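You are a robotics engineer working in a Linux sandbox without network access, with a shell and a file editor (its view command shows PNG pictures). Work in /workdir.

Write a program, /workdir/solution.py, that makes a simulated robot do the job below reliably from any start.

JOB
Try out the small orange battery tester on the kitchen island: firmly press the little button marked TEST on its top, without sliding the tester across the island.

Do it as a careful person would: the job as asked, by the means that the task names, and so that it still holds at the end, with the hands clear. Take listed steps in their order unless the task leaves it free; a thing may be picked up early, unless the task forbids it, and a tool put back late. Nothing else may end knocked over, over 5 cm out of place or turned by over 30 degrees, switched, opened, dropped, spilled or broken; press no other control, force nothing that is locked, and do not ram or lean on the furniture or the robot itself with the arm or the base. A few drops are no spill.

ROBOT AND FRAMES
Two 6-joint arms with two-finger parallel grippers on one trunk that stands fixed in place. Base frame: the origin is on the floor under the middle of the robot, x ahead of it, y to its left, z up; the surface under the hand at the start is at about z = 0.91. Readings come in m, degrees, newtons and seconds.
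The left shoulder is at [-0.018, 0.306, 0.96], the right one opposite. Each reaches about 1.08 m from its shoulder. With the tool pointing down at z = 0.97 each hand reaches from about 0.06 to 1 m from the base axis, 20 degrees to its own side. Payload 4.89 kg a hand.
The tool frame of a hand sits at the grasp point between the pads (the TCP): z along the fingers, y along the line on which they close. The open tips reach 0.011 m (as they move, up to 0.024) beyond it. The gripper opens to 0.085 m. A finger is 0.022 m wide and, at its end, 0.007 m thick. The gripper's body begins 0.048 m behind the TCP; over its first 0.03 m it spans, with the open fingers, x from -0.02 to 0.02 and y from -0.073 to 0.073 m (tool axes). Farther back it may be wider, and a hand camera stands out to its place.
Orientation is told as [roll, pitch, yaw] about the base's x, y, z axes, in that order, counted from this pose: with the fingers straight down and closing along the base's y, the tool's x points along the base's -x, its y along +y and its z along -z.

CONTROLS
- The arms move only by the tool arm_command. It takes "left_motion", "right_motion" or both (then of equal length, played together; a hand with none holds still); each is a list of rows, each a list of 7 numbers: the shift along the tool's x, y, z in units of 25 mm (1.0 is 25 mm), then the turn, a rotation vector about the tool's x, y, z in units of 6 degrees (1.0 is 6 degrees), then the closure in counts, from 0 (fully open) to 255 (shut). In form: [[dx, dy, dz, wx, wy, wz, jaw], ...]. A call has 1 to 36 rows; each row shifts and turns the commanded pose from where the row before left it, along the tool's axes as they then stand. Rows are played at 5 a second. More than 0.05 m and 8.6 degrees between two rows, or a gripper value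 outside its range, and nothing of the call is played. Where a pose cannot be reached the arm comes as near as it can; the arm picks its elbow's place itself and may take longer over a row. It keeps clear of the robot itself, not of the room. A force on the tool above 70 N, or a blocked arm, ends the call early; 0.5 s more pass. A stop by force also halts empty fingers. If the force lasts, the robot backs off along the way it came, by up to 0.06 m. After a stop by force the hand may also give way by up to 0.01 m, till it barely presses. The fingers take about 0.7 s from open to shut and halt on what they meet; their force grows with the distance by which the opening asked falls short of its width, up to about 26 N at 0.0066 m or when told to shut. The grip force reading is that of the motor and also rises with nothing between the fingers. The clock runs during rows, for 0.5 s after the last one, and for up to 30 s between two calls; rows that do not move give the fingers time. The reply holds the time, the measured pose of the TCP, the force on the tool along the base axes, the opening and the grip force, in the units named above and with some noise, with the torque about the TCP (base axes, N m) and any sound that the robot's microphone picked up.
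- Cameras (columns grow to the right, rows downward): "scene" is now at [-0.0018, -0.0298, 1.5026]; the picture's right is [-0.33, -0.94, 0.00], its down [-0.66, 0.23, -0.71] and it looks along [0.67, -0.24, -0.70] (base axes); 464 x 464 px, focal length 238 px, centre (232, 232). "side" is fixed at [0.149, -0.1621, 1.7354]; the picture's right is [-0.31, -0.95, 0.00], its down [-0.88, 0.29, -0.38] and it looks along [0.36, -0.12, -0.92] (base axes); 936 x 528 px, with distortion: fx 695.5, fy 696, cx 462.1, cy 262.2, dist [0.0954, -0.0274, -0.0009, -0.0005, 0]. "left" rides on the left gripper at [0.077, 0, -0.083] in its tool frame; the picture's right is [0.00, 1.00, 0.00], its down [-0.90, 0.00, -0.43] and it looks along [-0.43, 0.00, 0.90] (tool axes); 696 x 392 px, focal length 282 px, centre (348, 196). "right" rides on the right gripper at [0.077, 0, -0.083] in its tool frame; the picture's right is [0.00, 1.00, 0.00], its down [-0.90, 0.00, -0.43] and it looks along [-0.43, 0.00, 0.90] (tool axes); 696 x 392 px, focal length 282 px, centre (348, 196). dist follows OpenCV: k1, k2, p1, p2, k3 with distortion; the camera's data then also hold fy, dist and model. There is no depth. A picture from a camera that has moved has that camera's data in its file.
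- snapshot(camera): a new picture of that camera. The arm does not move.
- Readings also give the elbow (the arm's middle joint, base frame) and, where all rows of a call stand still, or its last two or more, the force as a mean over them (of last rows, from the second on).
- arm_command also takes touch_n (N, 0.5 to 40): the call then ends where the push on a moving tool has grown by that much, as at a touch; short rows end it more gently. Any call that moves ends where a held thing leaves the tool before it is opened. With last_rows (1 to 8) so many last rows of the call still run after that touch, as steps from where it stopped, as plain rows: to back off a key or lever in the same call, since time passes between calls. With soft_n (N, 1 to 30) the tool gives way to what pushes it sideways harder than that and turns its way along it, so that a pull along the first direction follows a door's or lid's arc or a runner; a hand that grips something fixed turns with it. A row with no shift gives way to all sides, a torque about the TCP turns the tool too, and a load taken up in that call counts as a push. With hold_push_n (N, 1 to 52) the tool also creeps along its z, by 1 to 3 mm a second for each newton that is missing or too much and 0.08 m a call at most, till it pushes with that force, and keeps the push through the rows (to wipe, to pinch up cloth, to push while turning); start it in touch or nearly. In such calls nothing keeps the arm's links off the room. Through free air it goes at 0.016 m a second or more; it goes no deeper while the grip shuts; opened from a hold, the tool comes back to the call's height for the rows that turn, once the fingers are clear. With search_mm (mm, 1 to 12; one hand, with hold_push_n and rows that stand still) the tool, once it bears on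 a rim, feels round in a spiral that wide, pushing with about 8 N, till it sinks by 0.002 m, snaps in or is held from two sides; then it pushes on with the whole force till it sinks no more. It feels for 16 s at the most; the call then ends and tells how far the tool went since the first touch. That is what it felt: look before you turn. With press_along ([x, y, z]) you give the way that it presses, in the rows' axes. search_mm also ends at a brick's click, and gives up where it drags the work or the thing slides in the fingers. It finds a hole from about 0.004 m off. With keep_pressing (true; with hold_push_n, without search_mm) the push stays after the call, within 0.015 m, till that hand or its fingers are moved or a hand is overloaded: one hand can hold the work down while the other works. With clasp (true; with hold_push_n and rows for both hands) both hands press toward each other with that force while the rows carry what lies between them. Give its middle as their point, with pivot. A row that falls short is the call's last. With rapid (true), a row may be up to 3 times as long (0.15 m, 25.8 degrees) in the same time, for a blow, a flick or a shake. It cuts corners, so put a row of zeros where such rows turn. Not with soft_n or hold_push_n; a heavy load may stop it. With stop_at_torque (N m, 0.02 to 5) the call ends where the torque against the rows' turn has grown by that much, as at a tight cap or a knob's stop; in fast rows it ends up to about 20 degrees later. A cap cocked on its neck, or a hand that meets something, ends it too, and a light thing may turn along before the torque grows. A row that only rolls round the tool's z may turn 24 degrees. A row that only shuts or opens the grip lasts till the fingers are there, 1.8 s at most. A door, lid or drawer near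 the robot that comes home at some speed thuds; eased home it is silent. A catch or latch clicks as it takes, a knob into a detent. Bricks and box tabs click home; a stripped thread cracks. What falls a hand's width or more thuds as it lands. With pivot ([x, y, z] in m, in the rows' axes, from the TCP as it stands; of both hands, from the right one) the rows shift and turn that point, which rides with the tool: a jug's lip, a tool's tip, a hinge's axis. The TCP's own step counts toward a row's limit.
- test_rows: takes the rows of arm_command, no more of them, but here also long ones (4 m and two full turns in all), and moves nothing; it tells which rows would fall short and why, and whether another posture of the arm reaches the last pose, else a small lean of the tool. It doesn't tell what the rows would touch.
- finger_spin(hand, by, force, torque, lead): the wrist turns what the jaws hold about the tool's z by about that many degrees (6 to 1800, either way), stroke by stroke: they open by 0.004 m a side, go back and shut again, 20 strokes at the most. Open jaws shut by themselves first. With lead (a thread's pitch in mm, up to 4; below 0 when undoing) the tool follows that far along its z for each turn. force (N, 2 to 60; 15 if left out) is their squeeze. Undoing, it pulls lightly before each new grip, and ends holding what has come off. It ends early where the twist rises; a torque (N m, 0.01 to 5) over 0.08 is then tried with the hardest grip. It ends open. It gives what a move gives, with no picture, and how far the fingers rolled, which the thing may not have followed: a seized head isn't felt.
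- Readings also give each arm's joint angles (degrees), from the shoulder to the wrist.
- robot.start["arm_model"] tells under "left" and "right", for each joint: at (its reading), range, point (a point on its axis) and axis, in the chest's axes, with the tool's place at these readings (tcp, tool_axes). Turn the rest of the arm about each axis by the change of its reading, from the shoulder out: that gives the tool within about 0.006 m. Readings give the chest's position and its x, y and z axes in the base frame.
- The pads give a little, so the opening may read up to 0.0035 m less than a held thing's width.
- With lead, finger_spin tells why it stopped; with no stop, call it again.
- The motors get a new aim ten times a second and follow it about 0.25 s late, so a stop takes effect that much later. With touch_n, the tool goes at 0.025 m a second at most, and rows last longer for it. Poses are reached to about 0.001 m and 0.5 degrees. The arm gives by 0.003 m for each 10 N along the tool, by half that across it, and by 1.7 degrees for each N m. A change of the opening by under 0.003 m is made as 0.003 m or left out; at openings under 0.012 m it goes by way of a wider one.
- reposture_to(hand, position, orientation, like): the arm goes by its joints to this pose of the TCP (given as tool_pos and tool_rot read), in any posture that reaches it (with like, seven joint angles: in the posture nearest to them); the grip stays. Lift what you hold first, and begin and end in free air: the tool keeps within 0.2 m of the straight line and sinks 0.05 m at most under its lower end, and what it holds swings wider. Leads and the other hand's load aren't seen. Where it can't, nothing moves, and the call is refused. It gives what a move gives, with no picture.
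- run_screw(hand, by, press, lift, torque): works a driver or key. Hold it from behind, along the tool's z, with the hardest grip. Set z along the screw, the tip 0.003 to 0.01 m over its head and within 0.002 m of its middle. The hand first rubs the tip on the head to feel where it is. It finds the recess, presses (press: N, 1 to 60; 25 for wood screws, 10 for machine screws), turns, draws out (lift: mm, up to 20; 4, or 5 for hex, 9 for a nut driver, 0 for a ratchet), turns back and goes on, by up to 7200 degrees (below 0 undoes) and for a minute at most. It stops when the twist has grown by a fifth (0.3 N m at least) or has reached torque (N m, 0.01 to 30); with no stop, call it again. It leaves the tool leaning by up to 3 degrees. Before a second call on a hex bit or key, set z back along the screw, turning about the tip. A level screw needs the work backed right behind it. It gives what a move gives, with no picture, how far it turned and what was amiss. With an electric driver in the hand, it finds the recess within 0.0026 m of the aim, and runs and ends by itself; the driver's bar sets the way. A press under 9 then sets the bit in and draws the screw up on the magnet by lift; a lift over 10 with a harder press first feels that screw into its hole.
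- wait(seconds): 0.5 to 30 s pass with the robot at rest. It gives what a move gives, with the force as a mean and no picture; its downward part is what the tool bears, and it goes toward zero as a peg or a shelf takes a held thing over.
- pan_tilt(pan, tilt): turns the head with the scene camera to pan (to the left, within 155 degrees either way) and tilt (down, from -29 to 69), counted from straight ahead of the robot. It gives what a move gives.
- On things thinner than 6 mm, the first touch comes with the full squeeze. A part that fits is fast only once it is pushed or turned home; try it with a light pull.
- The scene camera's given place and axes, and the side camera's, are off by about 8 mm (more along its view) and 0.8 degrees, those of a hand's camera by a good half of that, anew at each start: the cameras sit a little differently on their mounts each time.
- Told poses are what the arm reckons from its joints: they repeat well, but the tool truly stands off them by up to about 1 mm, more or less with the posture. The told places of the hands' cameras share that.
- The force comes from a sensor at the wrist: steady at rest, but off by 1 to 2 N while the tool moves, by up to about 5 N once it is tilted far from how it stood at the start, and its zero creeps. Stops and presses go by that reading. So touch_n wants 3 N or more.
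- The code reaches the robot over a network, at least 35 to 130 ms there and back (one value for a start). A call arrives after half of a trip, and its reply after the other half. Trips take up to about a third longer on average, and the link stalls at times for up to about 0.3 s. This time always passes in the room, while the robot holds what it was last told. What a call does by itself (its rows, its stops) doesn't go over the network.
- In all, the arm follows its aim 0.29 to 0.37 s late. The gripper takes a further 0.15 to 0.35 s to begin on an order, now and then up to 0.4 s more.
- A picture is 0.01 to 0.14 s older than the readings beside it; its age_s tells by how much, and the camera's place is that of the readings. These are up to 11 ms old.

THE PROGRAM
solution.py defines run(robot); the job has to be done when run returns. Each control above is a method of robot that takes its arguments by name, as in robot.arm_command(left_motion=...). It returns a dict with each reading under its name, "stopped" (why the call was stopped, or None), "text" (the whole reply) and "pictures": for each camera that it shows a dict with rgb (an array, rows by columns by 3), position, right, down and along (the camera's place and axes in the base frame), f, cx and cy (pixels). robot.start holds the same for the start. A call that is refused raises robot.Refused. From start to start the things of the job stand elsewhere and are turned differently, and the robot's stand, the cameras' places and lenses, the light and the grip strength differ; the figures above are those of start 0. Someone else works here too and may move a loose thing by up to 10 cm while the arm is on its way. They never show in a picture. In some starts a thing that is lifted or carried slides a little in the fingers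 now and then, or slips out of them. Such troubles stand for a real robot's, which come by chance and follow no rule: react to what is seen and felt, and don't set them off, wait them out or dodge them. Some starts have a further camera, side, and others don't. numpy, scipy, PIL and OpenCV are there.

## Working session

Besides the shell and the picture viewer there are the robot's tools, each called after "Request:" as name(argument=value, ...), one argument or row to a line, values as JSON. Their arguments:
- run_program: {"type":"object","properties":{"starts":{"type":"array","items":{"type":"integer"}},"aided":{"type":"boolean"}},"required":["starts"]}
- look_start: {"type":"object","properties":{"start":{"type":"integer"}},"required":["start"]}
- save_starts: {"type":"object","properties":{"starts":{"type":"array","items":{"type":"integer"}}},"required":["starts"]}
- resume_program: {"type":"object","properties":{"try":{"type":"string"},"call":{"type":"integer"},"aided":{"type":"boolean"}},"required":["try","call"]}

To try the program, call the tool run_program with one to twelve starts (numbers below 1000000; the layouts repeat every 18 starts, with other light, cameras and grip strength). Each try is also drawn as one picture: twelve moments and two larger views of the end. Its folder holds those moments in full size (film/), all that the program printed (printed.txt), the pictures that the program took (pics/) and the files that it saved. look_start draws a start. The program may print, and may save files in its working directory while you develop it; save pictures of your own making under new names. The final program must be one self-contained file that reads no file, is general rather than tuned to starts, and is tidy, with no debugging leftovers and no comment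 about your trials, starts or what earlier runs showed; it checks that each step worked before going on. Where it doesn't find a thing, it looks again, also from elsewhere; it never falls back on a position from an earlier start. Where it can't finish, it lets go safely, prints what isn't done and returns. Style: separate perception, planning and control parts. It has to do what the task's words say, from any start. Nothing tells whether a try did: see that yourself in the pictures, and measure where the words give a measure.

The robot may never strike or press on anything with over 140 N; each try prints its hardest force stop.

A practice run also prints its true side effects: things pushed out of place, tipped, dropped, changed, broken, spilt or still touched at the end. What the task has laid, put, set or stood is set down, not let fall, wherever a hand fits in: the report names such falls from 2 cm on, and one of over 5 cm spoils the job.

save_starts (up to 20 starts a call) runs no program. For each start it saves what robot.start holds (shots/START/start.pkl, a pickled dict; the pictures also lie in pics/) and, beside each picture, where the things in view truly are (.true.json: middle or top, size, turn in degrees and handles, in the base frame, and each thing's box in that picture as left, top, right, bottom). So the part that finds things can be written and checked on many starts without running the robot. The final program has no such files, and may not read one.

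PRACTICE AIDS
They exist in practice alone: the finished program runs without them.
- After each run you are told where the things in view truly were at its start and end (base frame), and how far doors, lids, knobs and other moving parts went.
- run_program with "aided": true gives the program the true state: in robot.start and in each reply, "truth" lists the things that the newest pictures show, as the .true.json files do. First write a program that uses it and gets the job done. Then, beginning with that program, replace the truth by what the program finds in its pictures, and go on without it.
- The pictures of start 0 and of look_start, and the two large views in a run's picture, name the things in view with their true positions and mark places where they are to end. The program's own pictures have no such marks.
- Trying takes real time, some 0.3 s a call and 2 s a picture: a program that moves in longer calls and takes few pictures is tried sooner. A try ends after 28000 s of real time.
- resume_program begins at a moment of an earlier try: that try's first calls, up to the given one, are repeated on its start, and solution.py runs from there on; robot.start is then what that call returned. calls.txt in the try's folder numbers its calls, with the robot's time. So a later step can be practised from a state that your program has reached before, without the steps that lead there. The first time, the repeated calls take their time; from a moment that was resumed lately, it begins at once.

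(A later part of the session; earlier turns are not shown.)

View /workdir/dev/sc0.png

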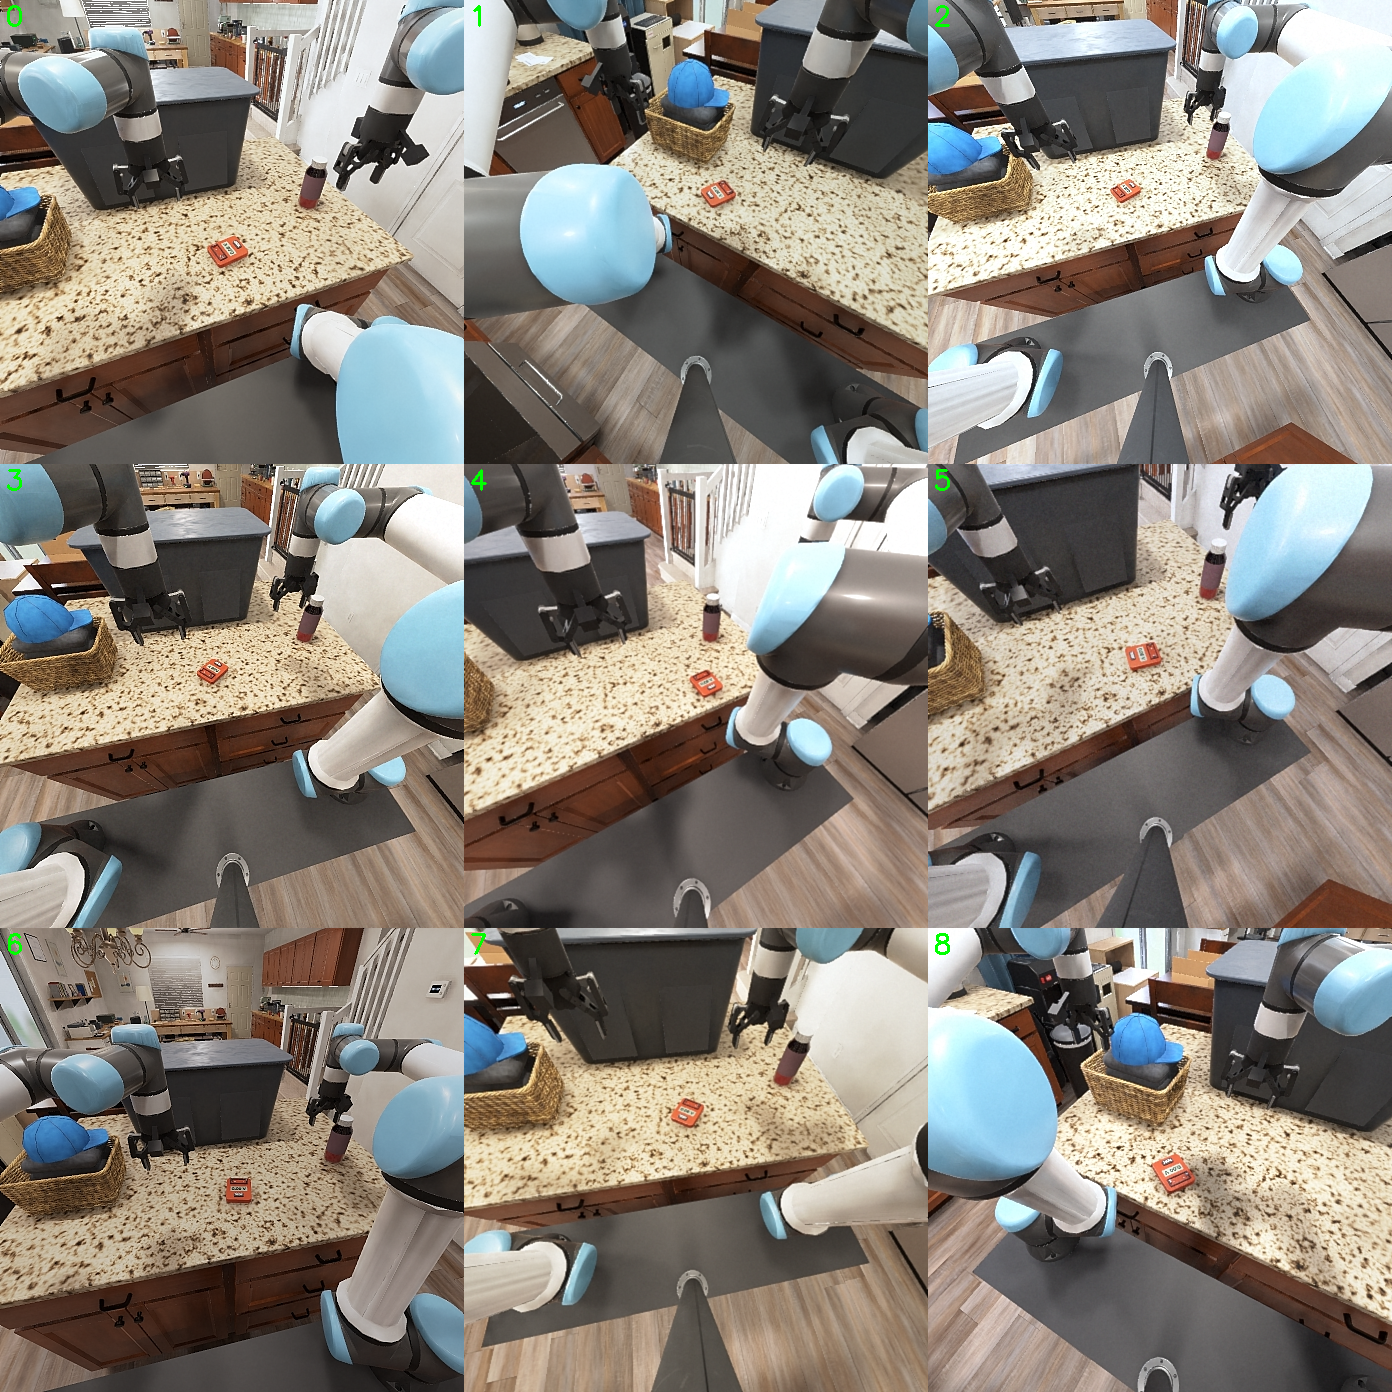

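View /workdir/dev/sc1.png

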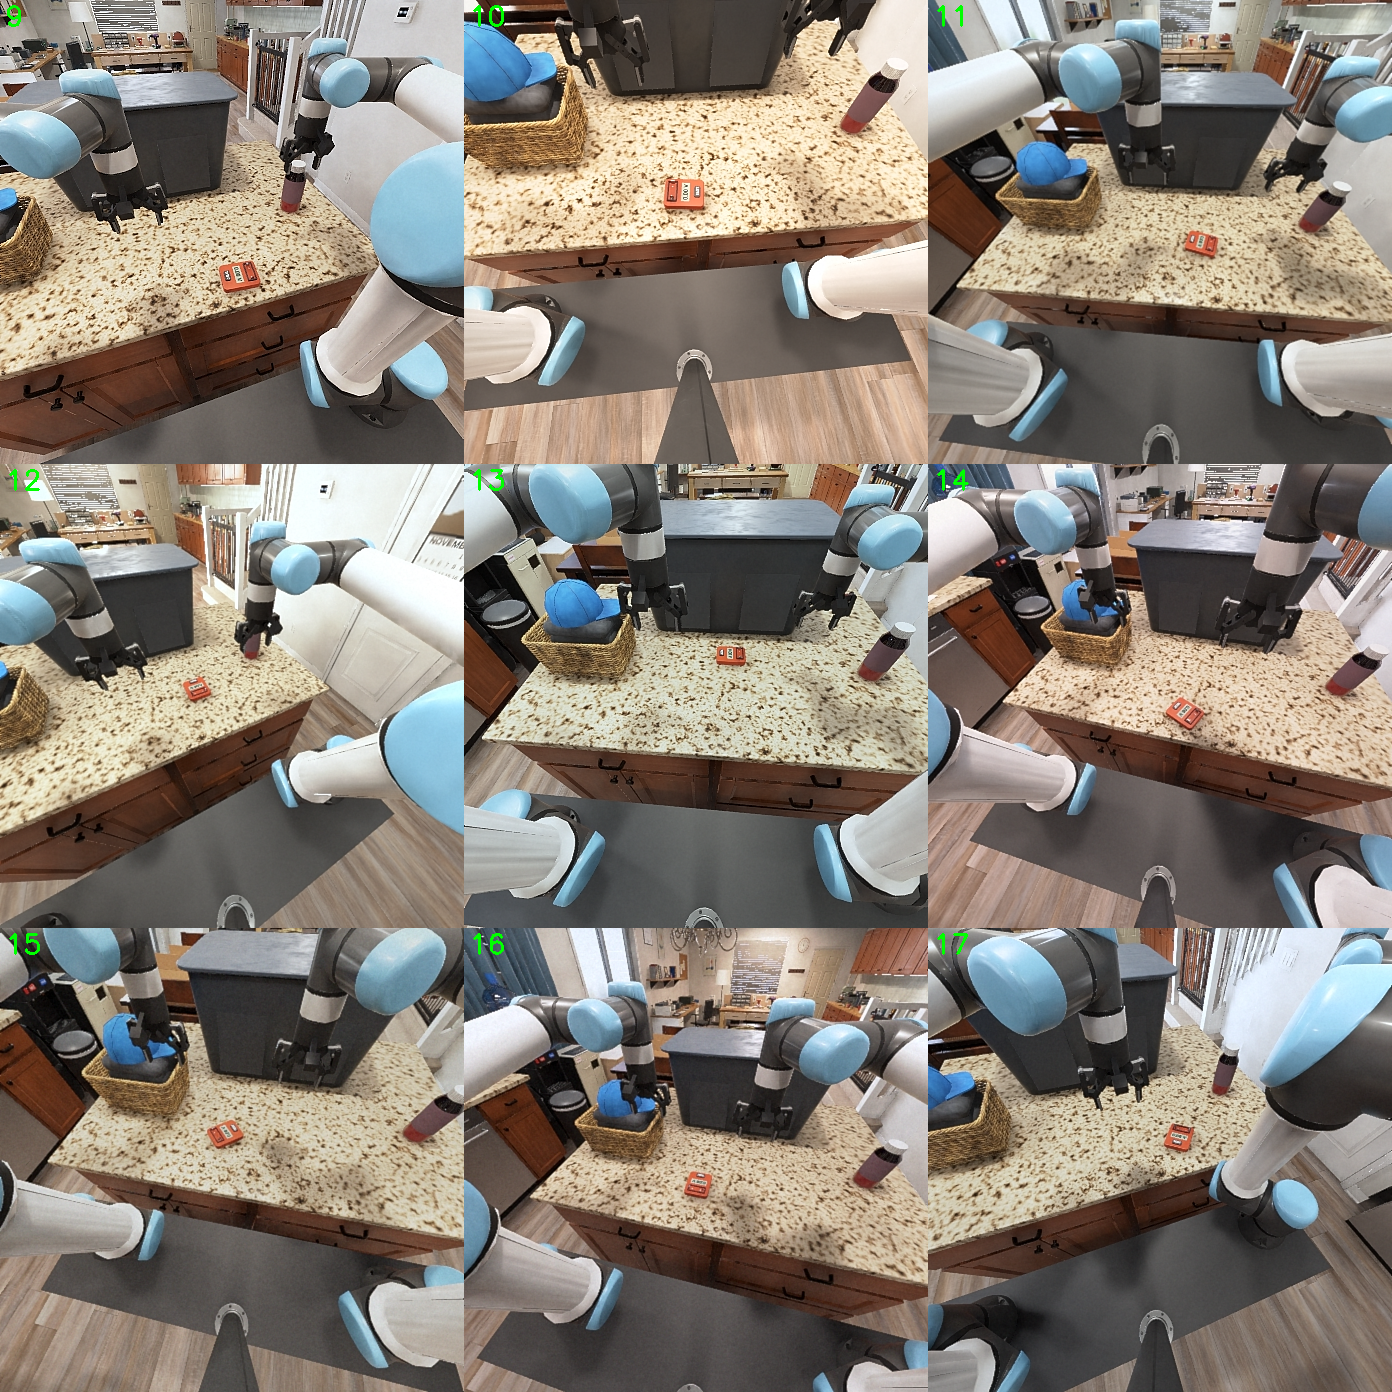

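View /workdir/dev/l.png

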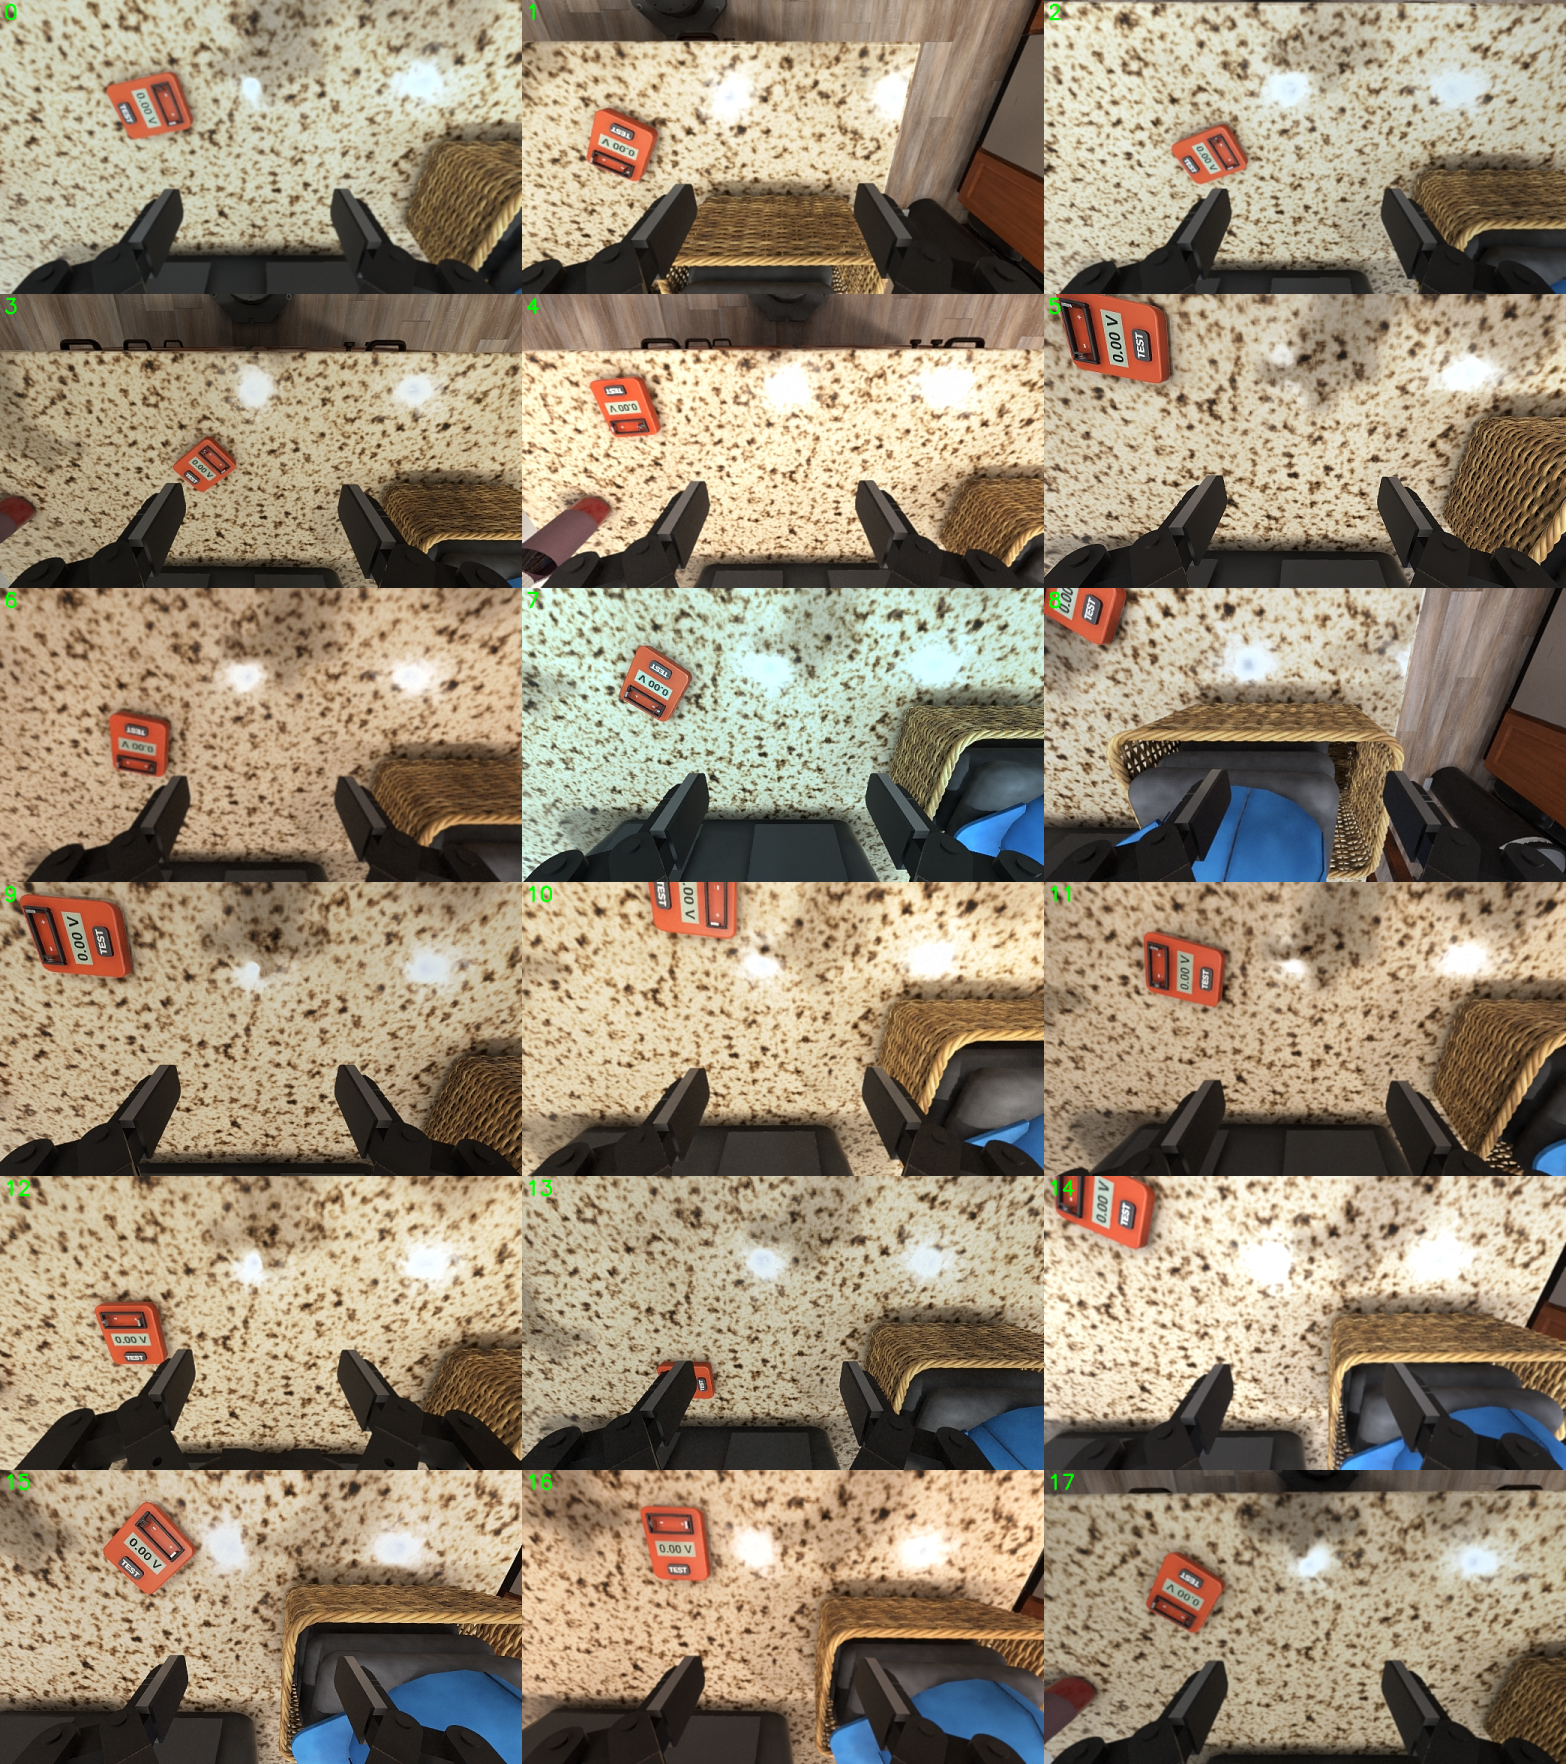

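View /workdir/dev/r.png

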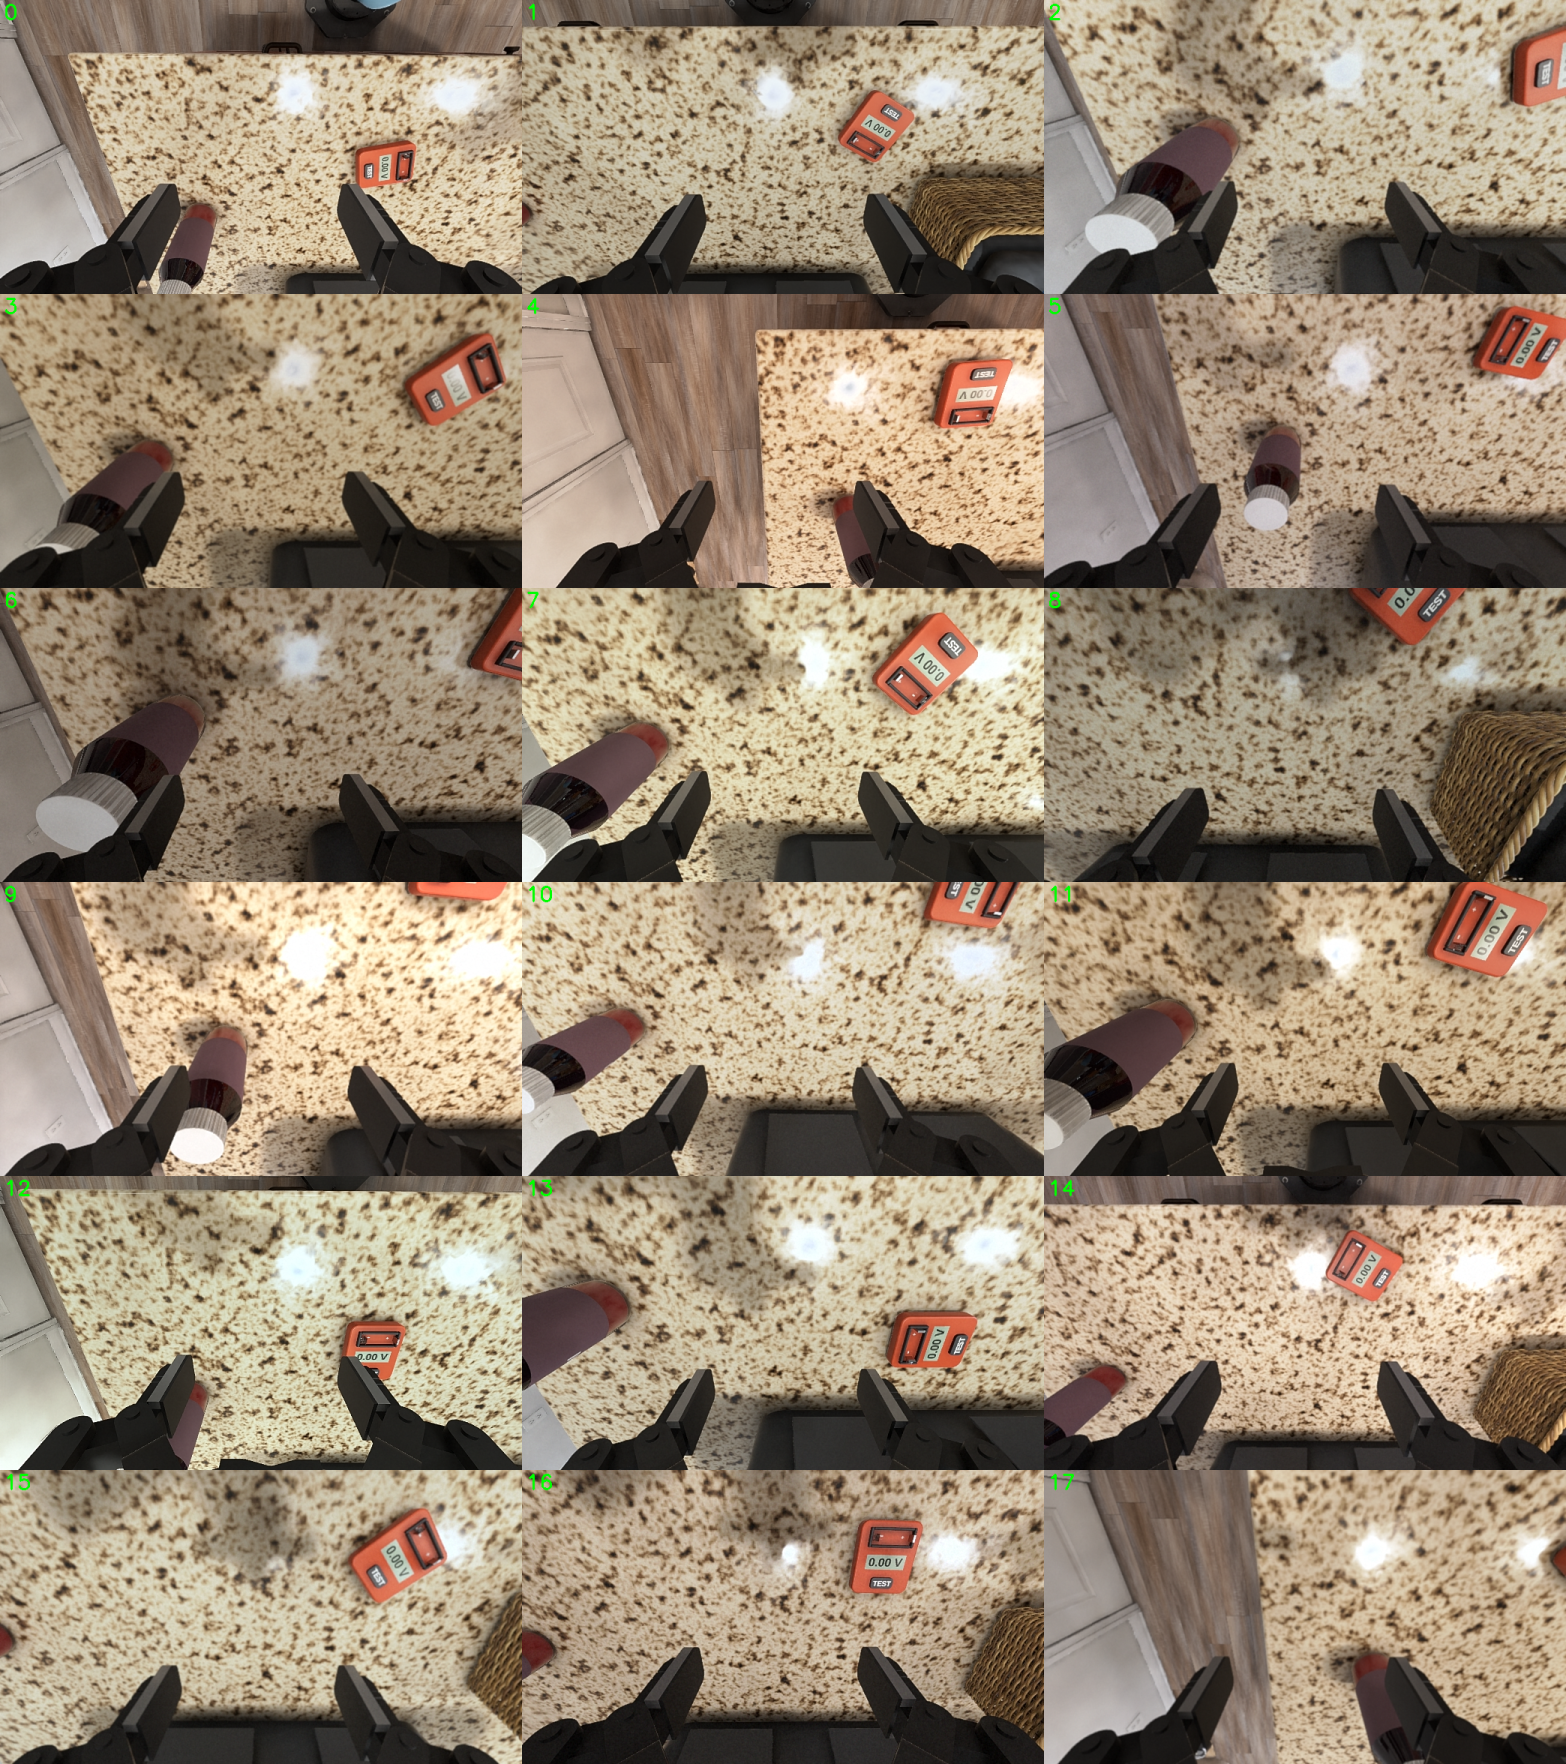

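```bash
cd /workdir; cat > solution.py <<'EOF'
import pickle
import numpy as np
from scipy.spatial.transform import Rotation as Rot
DOWN=np.diag([-1.,1,-1])
def rot(rpy): return Rot.from_euler('xyz',rpy,degrees=True).as_matrix()@DOWN
def run(robot):
    st=robot.start
    log=[]
    tr=st['truth']
    if isinstance(tr,dict): tr=tr.get('things',tr)
    T={o['name']:o for o in tr}
    b=np.array(T['battery tester test button']['handles'][0]); yaw=T['battery tester']['yaw']
    yaw=(yaw+90)%180-90
    hand='left' if b[1]>0 else 'right'
    last=[st]
    def pose():
        r=last[0]; return np.array(r[hand+'_tool_pos']),rot(r[hand+'_tool_rot'])
    def move(p,y,jaw,step=0.03,**kw):
        p0,R0=pose(); R1=rot([0,0,y])
        rv=Rot.from_matrix(R0.T@R1).as_rotvec()
        n=int(max(1,np.ceil(np.linalg.norm(p-p0)/step),np.ceil(np.degrees(np.linalg.norm(rv))/7)))
        rows=[];R=R0
        for i in range(n):
            rows.append(list(R.T@(p-p0)/n/0.025)+list(np.degrees(rv)/n/6)+[jaw])
            R=R@Rot.from_rotvec(rv/n).as_matrix()
        r=robot.arm_command(**{hand+'_motion':rows},**kw); last[0]=r
        print('move',p,y,'->',r[hand+'_tool_pos'],r[hand+'_tool_rot'],r[hand+'_force'],r['stopped'],list(r.get('pictures',{})))
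        return r
    def snap(tag):
        r=robot.snapshot(camera=hand); log.append((tag,hand,r)); return r
    def truthb(r):
        tr=r.get('truth') or []
        for o in tr:
            if o['name']=='battery tester test button': return o
    r=move(np.array([b[0],b[1],1.15]),yaw,0); print(r['text'])
    r=snap('a'); print(r['text'])
    b=np.array(truthb(r)['handles'][0])
    move(np.array([b[0],b[1],1.07]),yaw,0); snap('b')
    move(np.array([b[0],b[1],1.02]),yaw,0); r=snap('c')
    b=np.array(truthb(r)['handles'][0])
    move(np.array([b[0],b[1],1.02]),yaw,255); snap('d')
    move(np.array([b[0],b[1],0.985]),yaw,255); snap('e')
    r=robot.wait(seconds=0.5); print(r['text'])
    r=move(np.array([b[0],b[1],0.955]),yaw,255,step=0.002,touch_n=3); print(r['text']); snap('f')
    r=robot.arm_command(**{hand+'_motion':[[0,0,-0.003/0.025,0,0,0,255]]})
    for i in range(30):
        r=robot.arm_command(**{hand+'_motion':[[0,0,0.0007/0.025,0,0,0,255],[0,0,0,0,0,0,255],[0,0,0,0,0,0,255],[0,0,0,0,0,0,255]]}); last[0]=r
        tb=truthb(r)
        print(i,r[hand+'_tool_pos'],r[hand+'_force'],r[hand+'_wrist_torque'],tb and tb['now'],[l for l in r['text'].split('\n') if 'sound' in l.lower()])
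        if abs(r[hand+'_force'][2])>30: break
    print(r['text']); snap('g')
    move(np.array([b[0],b[1],1.05]),yaw,255); snap('h')
    pickle.dump(log,open('log.pkl','wb'))
EOF
```

```text
(no output)
```

Request:
run_program(
  starts=[0],
  aided=true,
)

```text
start 0: the program ran to its end; ended at 54 s after 40 calls; force stops 0; side effects: none; picture: runs/002_start0/film.png
truly, at the start (base frame, m): battery tester test button middle [0.489, -0.23, 0.936], slid to -0.0 (shut 0.0, open 0.003); battery tester middle [0.482, -0.195, 0.928], turned 12.0 degrees; battery tester bay spring contact middle [0.454, -0.168, 0.941], slid to -0.0 (shut 0.0, open 0.006); lid middle [0.63, -0.59, 1.096], turned 90.0 degrees; drinking bottle middle [0.63, -0.59, 1.007], turned 90.0 degrees
truly, at the end (base frame, m): battery tester test button middle [0.489, -0.23, 0.936], slid to -0.0 (shut 0.0, open 0.003); battery tester middle [0.482, -0.195, 0.928], turned 12.0 degrees; battery tester bay spring contact middle [0.454, -0.168, 0.941], slid to -0.0 (shut 0.0, open 0.006); island drawers top drawer middle [0.484, -0.401, 0.773], slid to 0.0 (shut 0.0, open 0.42); drinking bottle middle [0.63, -0.59, 1.007], turned 90.0 degrees; lid middle [0.63, -0.59, 1.096], turned 90.0 degrees
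truly, parts that move: battery tester test button slides from 0 (shut) to 3 (open) mm: -0 at the start, -0 to 3 on the way, -0 at the end; battery tester bay spring contact slides from 0 (shut) to 6 (open) mm: -0 at the start, -0 to -0 on the way, -0 at the end; island drawers top drawer slides from 0 (shut) to 420 (open) mm: 0 at the start, 0 to 0 on the way, 0 at the end
[]
3 [0.4895, -0.2305, 0.9614] [0.3, -0.5, 2.3] [0.04, 0.05, -0.02] 0.0009 []
4 [0.4894, -0.2305, 0.9609] [-0.1, -0.6, 2.4] [0.06, -0.01, 0.0] 0.0014 []
5 [0.4895, -0.2306, 0.96] [-0.1, -0.3, 3.5] [-0.01, 0.02, -0.01] 0.0023 []
6 [0.4895, -0.2306, 0.9599] [0.2, -0.4, 3.5] [0.01, 0.07, 0.0] 0.0023 []
7 [0.4895, -0.2307, 0.9592] [-0.8, -0.5, 4.4] [0.02, -0.06, -0.01] 0.0029 []
8 [0.4895, -0.2307, 0.9591] [-0.6, -0.4, 5.7] [-0.01, 0.03, -0.01] 0.003 []
9 [0.4895, -0.2307, 0.959] [-1.3, -0.4, 8.2] [-0.03, 0.02, 0.01] 0.003 []
10 [0.4895, -0.2307, 0.959] [-1.5, -0.6, 8.2] [-0.02, 0.0, 0.0] 0.003 []
11 [0.4895, -0.2307, 0.959] [-2.4, -0.9, 10.8] [0.01, -0.04, -0.01] 0.003 []
12 [0.4895, -0.2307, 0.9589] [-2.7, -0.9, 13.2] [-0.02, 0.0, 0.01] 0.003 []
13 [0.4895, -0.2307, 0.9589] [-2.4, -1.0, 13.1] [0.01, 0.02, 0.0] 0.003 []
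14 [0.4895, -0.2307, 0.9589] [-2.9, -0.8, 15.7] [-0.04, 0.06, 0.01] 0.003 []
15 [0.4895, -0.2307, 0.9588] [-3.4, -0.8, 18.0] [-0.07, 0.08, 0.03] 0.003 []
16 [0.4896, -0.2307, 0.9588] [-3.4, -1.1, 18.0] [-0.03, 0.05, 0.0] 0.003 []
17 [0.4896, -0.2307, 0.9588] [-3.9, -1.1, 20.9] [-0.05, 0.08, 0.01] 0.003 []
18 [0.4896, -0.2307, 0.9588] [-4.4, -1.5, 23.1] [-0.02, 0.1, 0.0] 0.003 []
19 [0.4896, -0.2307, 0.9587] [-4.8, -1.6, 25.2] [-0.03, 0.11, 0.0] 0.003 []
20 [0.4896, -0.2307, 0.9587] [-5.1, -1.1, 25.6] [-0.11, 0.07, 0.0] 0.003 []
21 [0.4896, -0.2306, 0.9587] [-5.4, -1.5, 27.9] [-0.06, 0.13, 0.03] 0.003 []
22 [0.4896, -0.2306, 0.9587] [-6.2, -1.6, 30.2] [-0.08, 0.09, 0.02] 0.003 []
time: 52.2
left_tool_pos: [0.4728, -0.023, 1.1751]
left_tool_rot: [-0.1, 0.0, 0.0]
left_force: [0.3, -0.2, 0.0]
left_mean force: [0.31, -0.12, 0.14]
left_wrist_torque: [0.02, 0.04, 0.0]
left_gripper_width: 0.0852
left_finger_force: 0.1
left_joint angles: [34.2, 13.8, 0.0, 69.8, 83.6, 90.0, 34.2]
left_elbow: [0.14, 0.357, 1.3729]
right_tool_pos: [0.4896, -0.2306, 0.9587]
right_tool_rot: [-0.1, -0.1, 12.2]
right_force: [-6.2, -1.6, 30.2]
right_mean force: [-5.95, -1.79, 30.02]
right_wrist_torque: [-0.08, 0.09, 0.02]
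right_gripper_width: 0.0
right_finger_force: 16.0
right_joint angles: [7.3, 0.6, 0.0, 117.5, 118.2, 90.1, -5.0]
right_elbow: [0.0629, -0.412, 1.3849]
right joints allow a turn about the tool's z of: [180.0, -170.0]
chest position: [-0.0004, 0.0, 0.96]
chest axes: [[1.0, 0.0, 0.0006], [0.0, 1.0, -0.0002], [-0.0006, 0.0002, 1.0]]
head pan, tilt: [-19.5, 44.4]
move [ 0.489 -0.23   1.05 ] 12.0 -> [0.4889, -0.2295, 1.0383] [0.0, 0.0, 12.2] [0.6, 0.0, 0.1] None []
```

```bash
cd /workdir; ls runs/002_start0 runs/002_start0/pics; grep -v -E "^(left|chest|head)" runs/002_start0/printed.txt | cut -c1-220 | head -75; cat runs/002_start0/calls.txt | cut -c1-160 | head -18
```

```text
runs/002_start0:
calls.txt
film
film.png
log.pkl
pics
printed.txt
solution.py

runs/002_start0/pics:
000_left.json
000_left.png
000_right.json
000_right.png
000_scene.json
000_scene.png
000_side.json
000_side.png
002_right.json
002_right.png
004_right.json
004_right.png
007_right.json
007_right.png
009_right.json
009_right.png
011_right.json
011_right.png
015_right.json
015_right.png
046_right.json
046_right.png
048_right.json
048_right.png
move [ 0.489 -0.23   1.15 ] 12.0 -> [0.489, -0.2302, 1.1499] [-0.2, 0.1, 11.9] [0.3, -0.3, 0.2] None []
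time: 2.8
right_tool_pos: [0.489, -0.2302, 1.1499]
right_tool_rot: [-0.2, 0.1, 11.9]
right_force: [0.3, -0.3, 0.2]
right_wrist_torque: [0.04, 0.04, 0.0]
right_gripper_width: 0.0852
right_finger_force: 0.0
right_joint angles: [7.3, -5.6, 0.0, 94.3, 88.5, 90.2, -4.6]
right_elbow: [0.018, -0.4181, 1.383]
right joints allow a turn about the tool's z of: [180.0, -170.0]
taken
move [ 0.489 -0.23   1.07 ] 12.0 -> [0.489, -0.2302, 1.0706] [0.0, 0.1, 11.8] [0.5, 0.0, 0.4] None []
move [ 0.489 -0.23   1.02 ] 12.0 -> [0.4889, -0.2301, 1.0192] [0.2, -0.2, 12.3] [0.4, -0.3, 0.7] None []
move [ 0.489 -0.23   1.02 ] 12.0 -> [0.4883, -0.2294, 1.0205] [-0.1, -0.1, 11.9] [-0.3, -0.3, 0.5] None []
move [ 0.489 -0.23   0.985] 12.0 -> [0.4895, -0.2296, 0.9851] [0.1, 0.3, 11.9] [0.6, -0.6, 0.4] None []
time: 10.2
right_tool_pos: [0.4895, -0.2296, 0.9852]
right_tool_rot: [0.1, 0.2, 11.9]
right_force: [0.2, -0.6, 0.6]
right_mean force: [0.28, -0.78, 0.69]
right_wrist_torque: [0.08, 0.04, -0.01]
right_gripper_width: 0.0
right_finger_force: 20.4
right_joint angles: [7.3, -1.1, 0.0, 114.7, 113.4, 89.9, -4.6]
right_elbow: [0.0511, -0.4139, 1.3849]
move [ 0.489 -0.23   0.955] 12.0 -> [0.4896, -0.2308, 0.961] [0.0, 0.0, 12.2] [-0.1, -0.5, 2.1] stopped in row 16 (right hand): the force on the tool changed by as much as was asked; the commanded pose now lies on the ro
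time: 14.0
right_tool_pos: [0.4896, -0.2308, 0.961]
right_tool_rot: [0.0, 0.0, 12.2]
right_force: [-0.1, -0.5, 2.1]
right_wrist_torque: [0.03, 0.03, 0.01]
right_gripper_width: 0.0
right_finger_force: 15.8
right_joint angles: [7.2, 0.4, 0.0, 117.3, 117.6, 90.0, -5.0]
right_elbow: [0.062, -0.413, 1.385]
right joints allow a turn about the tool's z of: [180.0, -170.0]
heard: click
stopped in row 16 (right hand): the force on the tool changed by as much as was asked; the commanded pose now lies on the row's line, as far along as the tool got
0 [0.4897, -0.2306, 0.963] [0.3, -0.3, -0.5] [0.04, 0.05, 0.0] -0.0 []
1 [0.4894, -0.2306, 0.9623] [0.2, -0.2, 0.9] [0.02, 0.01, 0.0] -0.0 []
2 [0.4894, -0.2306, 0.9618] [0.3, -0.6, 1.8] [0.05, 0.05, 0.0] 0.0005 []
3 [0.4895, -0.2305, 0.9614] [0.3, -0.5, 2.3] [0.04, 0.05, -0.02] 0.0009 []
4 [0.4894, -0.2305, 0.9609] [-0.1, -0.6, 2.4] [0.06, -0.01, 0.0] 0.0014 []
5 [0.4895, -0.2306, 0.96] [-0.1, -0.3, 3.5] [-0.01, 0.02, -0.01] 0.0023 []
6 [0.4895, -0.2306, 0.9599] [0.2, -0.4, 3.5] [0.01, 0.07, 0.0] 0.0023 []
7 [0.4895, -0.2307, 0.9592] [-0.8, -0.5, 4.4] [0.02, -0.06, -0.01] 0.0029 []
8 [0.4895, -0.2307, 0.9591] [-0.6, -0.4, 5.7] [-0.01, 0.03, -0.01] 0.003 []
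9 [0.4895, -0.2307, 0.959] [-1.3, -0.4, 8.2] [-0.03, 0.02, 0.01] 0.003 []
10 [0.4895, -0.2307, 0.959] [-1.5, -0.6, 8.2] [-0.02, 0.0, 0.0] 0.003 []
11 [0.4895, -0.2307, 0.959] [-2.4, -0.9, 10.8] [0.01, -0.04, -0.01] 0.003 []
12 [0.4895, -0.2307, 0.9589] [-2.7, -0.9, 13.2] [-0.02, 0.0, 0.01] 0.003 []
13 [0.4895, -0.2307, 0.9589] [-2.4, -1.0, 13.1] [0.01, 0.02, 0.0] 0.003 []
14 [0.4895, -0.2307, 0.9589] [-2.9, -0.8, 15.7] [-0.04, 0.06, 0.01] 0.003 []
15 [0.4895, -0.2307, 0.9588] [-3.4, -0.8, 18.0] [-0.07, 0.08, 0.03] 0.003 []
16 [0.4896, -0.2307, 0.9588] [-3.4, -1.1, 18.0] [-0.03, 0.05, 0.0] 0.003 []
17 [0.4896, -0.2307, 0.9588] [-3.9, -1.1, 20.9] [-0.05, 0.08, 0.01] 0.003 []
18 [0.4896, -0.2307, 0.9588] [-4.4, -1.5, 23.1] [-0.02, 0.1, 0.0] 0.003 []
19 [0.4896, -0.2307, 0.9587] [-4.8, -1.6, 25.2] [-0.03, 0.11, 0.0] 0.003 []
20 [0.4896, -0.2307, 0.9587] [-5.1, -1.1, 25.6] [-0.11, 0.07, 0.0] 0.003 []
21 [0.4896, -0.2306, 0.9587] [-5.4, -1.5, 27.9] [-0.06, 0.13, 0.03] 0.003 []
22 [0.4896, -0.2306, 0.9587] [-6.2, -1.6, 30.2] [-0.08, 0.09, 0.02] 0.003 []
time: 52.2
right_tool_pos: [0.4896, -0.2306, 0.9587]
right_tool_rot: [-0.1, -0.1, 12.2]
right_force: [-6.2, -1.6, 30.2]
right_mean force: [-5.95, -1.79, 30.02]
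right_wrist_torque: [-0.08, 0.09, 0.02]
right_gripper_width: 0.0
right_finger_force: 16.0
right_joint angles: [7.3, 0.6, 0.0, 117.5, 118.2, 90.1, -5.0]
right_elbow: [0.0629, -0.412, 1.3849]
right joints allow a turn about the tool's z of: [180.0, -170.0]
move [ 0.489 -0.23   1.05 ] 12.0 -> [0.4889, -0.2295, 1.0383] [0.0, 0.0, 12.2] [0.6, 0.0, 0.1] None []
1 2.8 s arm_command
2 2.9 s snapshot
3 4.3 s arm_command
4 4.5 s snapshot
5 5.7 s arm_command
6 5.8 s snapshot
7 7.5 s arm_command
8 7.7 s snapshot
9 8.9 s arm_command
10 9.0 s snapshot
11 10.2 s wait
12 14.0 s arm_command
13 14.1 s snapshot
14 15.1 s arm_command
15 16.8 s arm_command
16 18.4 s arm_command
17 20.0 s arm_command
18 21.6 s arm_command
```

View /workdir/runs/002_start0/film.png

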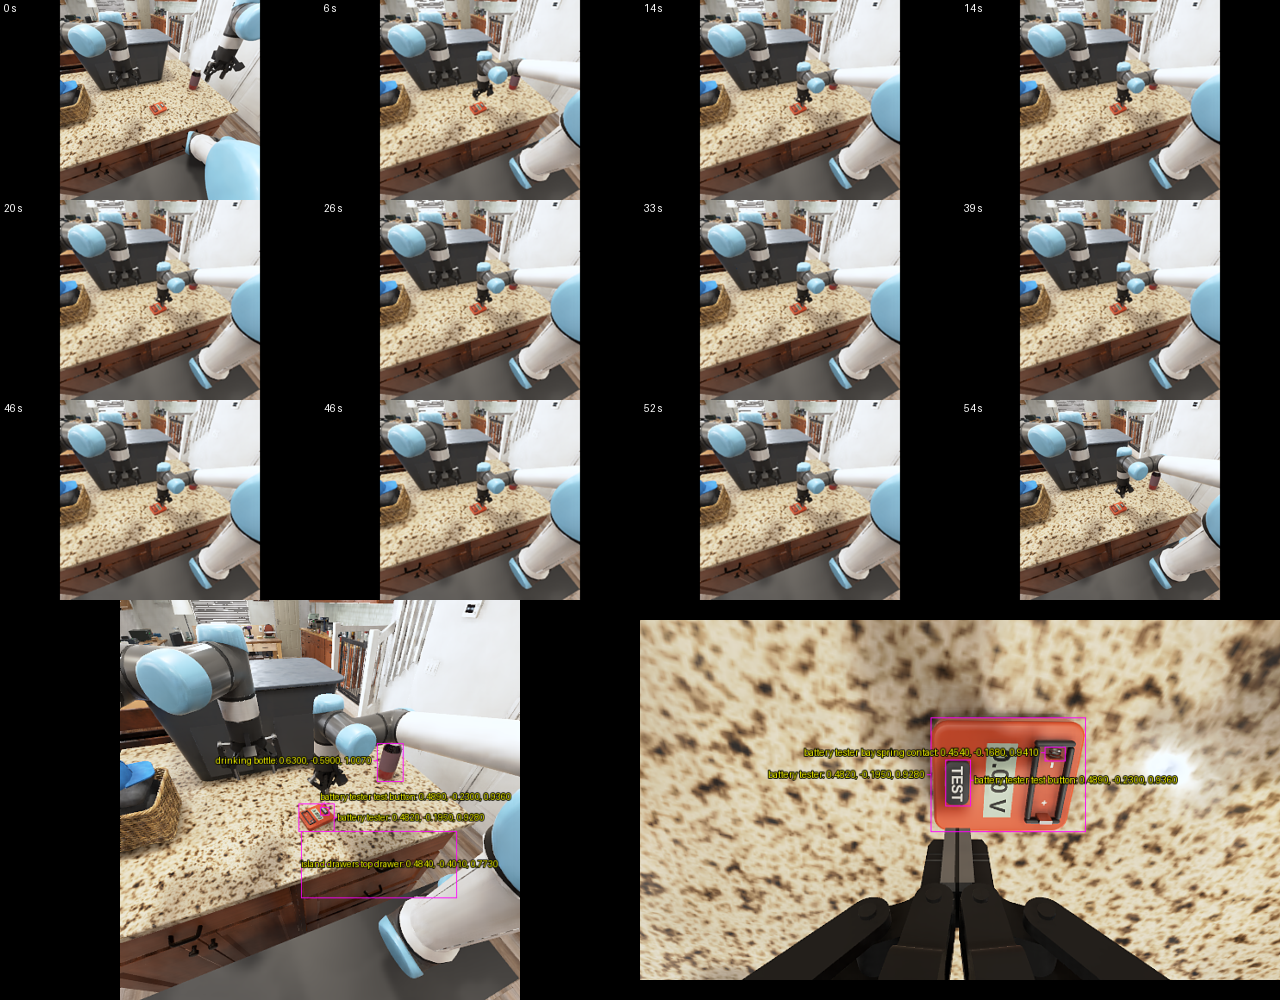

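```bash
cd /workdir; cat > dev/rect.py <<'EOF'
import pickle,numpy as np,cv2
log=pickle.load(open('runs/002_start0/log.pkl','rb'))
def proj(c,P):
    d=P-c['position']; z=d@c['along']
    return np.stack([c['cx']+c['f']*(d@c['right'])/z,c['cy']+c['f']*(d@c['down'])/z],-1)
a=np.radians(12); ex=np.array([np.cos(a),np.sin(a),0]); ey=np.array([-np.sin(a),np.cos(a),0])
ims=[];raw=[]
for tag,h,r in log:
    c=r['pictures'][h]
    print(tag,r.keys() if tag=='a' else '',c['position'],c['along'],c['f'])
    u,v=np.meshgrid((np.arange(480)-239.5)*.00025,(279.5-np.arange(560))*.00025)
    P=np.array([0.482,-0.195,0.935])+u[...,None]*ex+v[...,None]*ey
    m=proj(c,P).astype(np.float32)
    im=cv2.remap(c['rgb'],m[...,0],m[...,1],cv2.INTER_CUBIC)[:,:,::-1].copy()
    ims.append(im); raw.append(c['rgb'][:,:,::-1])
cv2.imwrite('dev/rect.png',np.hstack(ims[:3]+[ims[4]]))
cv2.imwrite('dev/raw.png',np.vstack([np.hstack([raw[0],raw[2]]),np.hstack([raw[3],raw[4]]),np.hstack([raw[5],raw[6]])]))
EOF
python3 dev/rect.py
```

```text
a dict_keys(['stopped', 'text', 'taken', 'truth', 'pictures']) [ 0.4119 -0.2459  1.2344] [ 0.418   0.0858 -0.9043] 282.0
b  [ 0.412  -0.2459  1.155 ] [ 0.4184  0.0865 -0.9042] 282.0
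c  [ 0.4116 -0.2467  1.1032] [ 0.4229  0.0943 -0.9013] 282.0
d  [ 0.4112 -0.2451  1.1045] [ 0.4219  0.0854 -0.9026] 282.0
e  [ 0.4131 -0.2456  1.0696] [ 0.4156  0.0881 -0.9052] 282.0
f  [ 0.4128 -0.2465  1.0454] [ 0.4192  0.089  -0.9035] 282.0
g  [ 0.4126 -0.2464  1.0428] [ 0.4221  0.0879 -0.9023] 282.0
h  [ 0.412  -0.2453  1.1228] [ 0.4192  0.0886 -0.9036] 282.0
```

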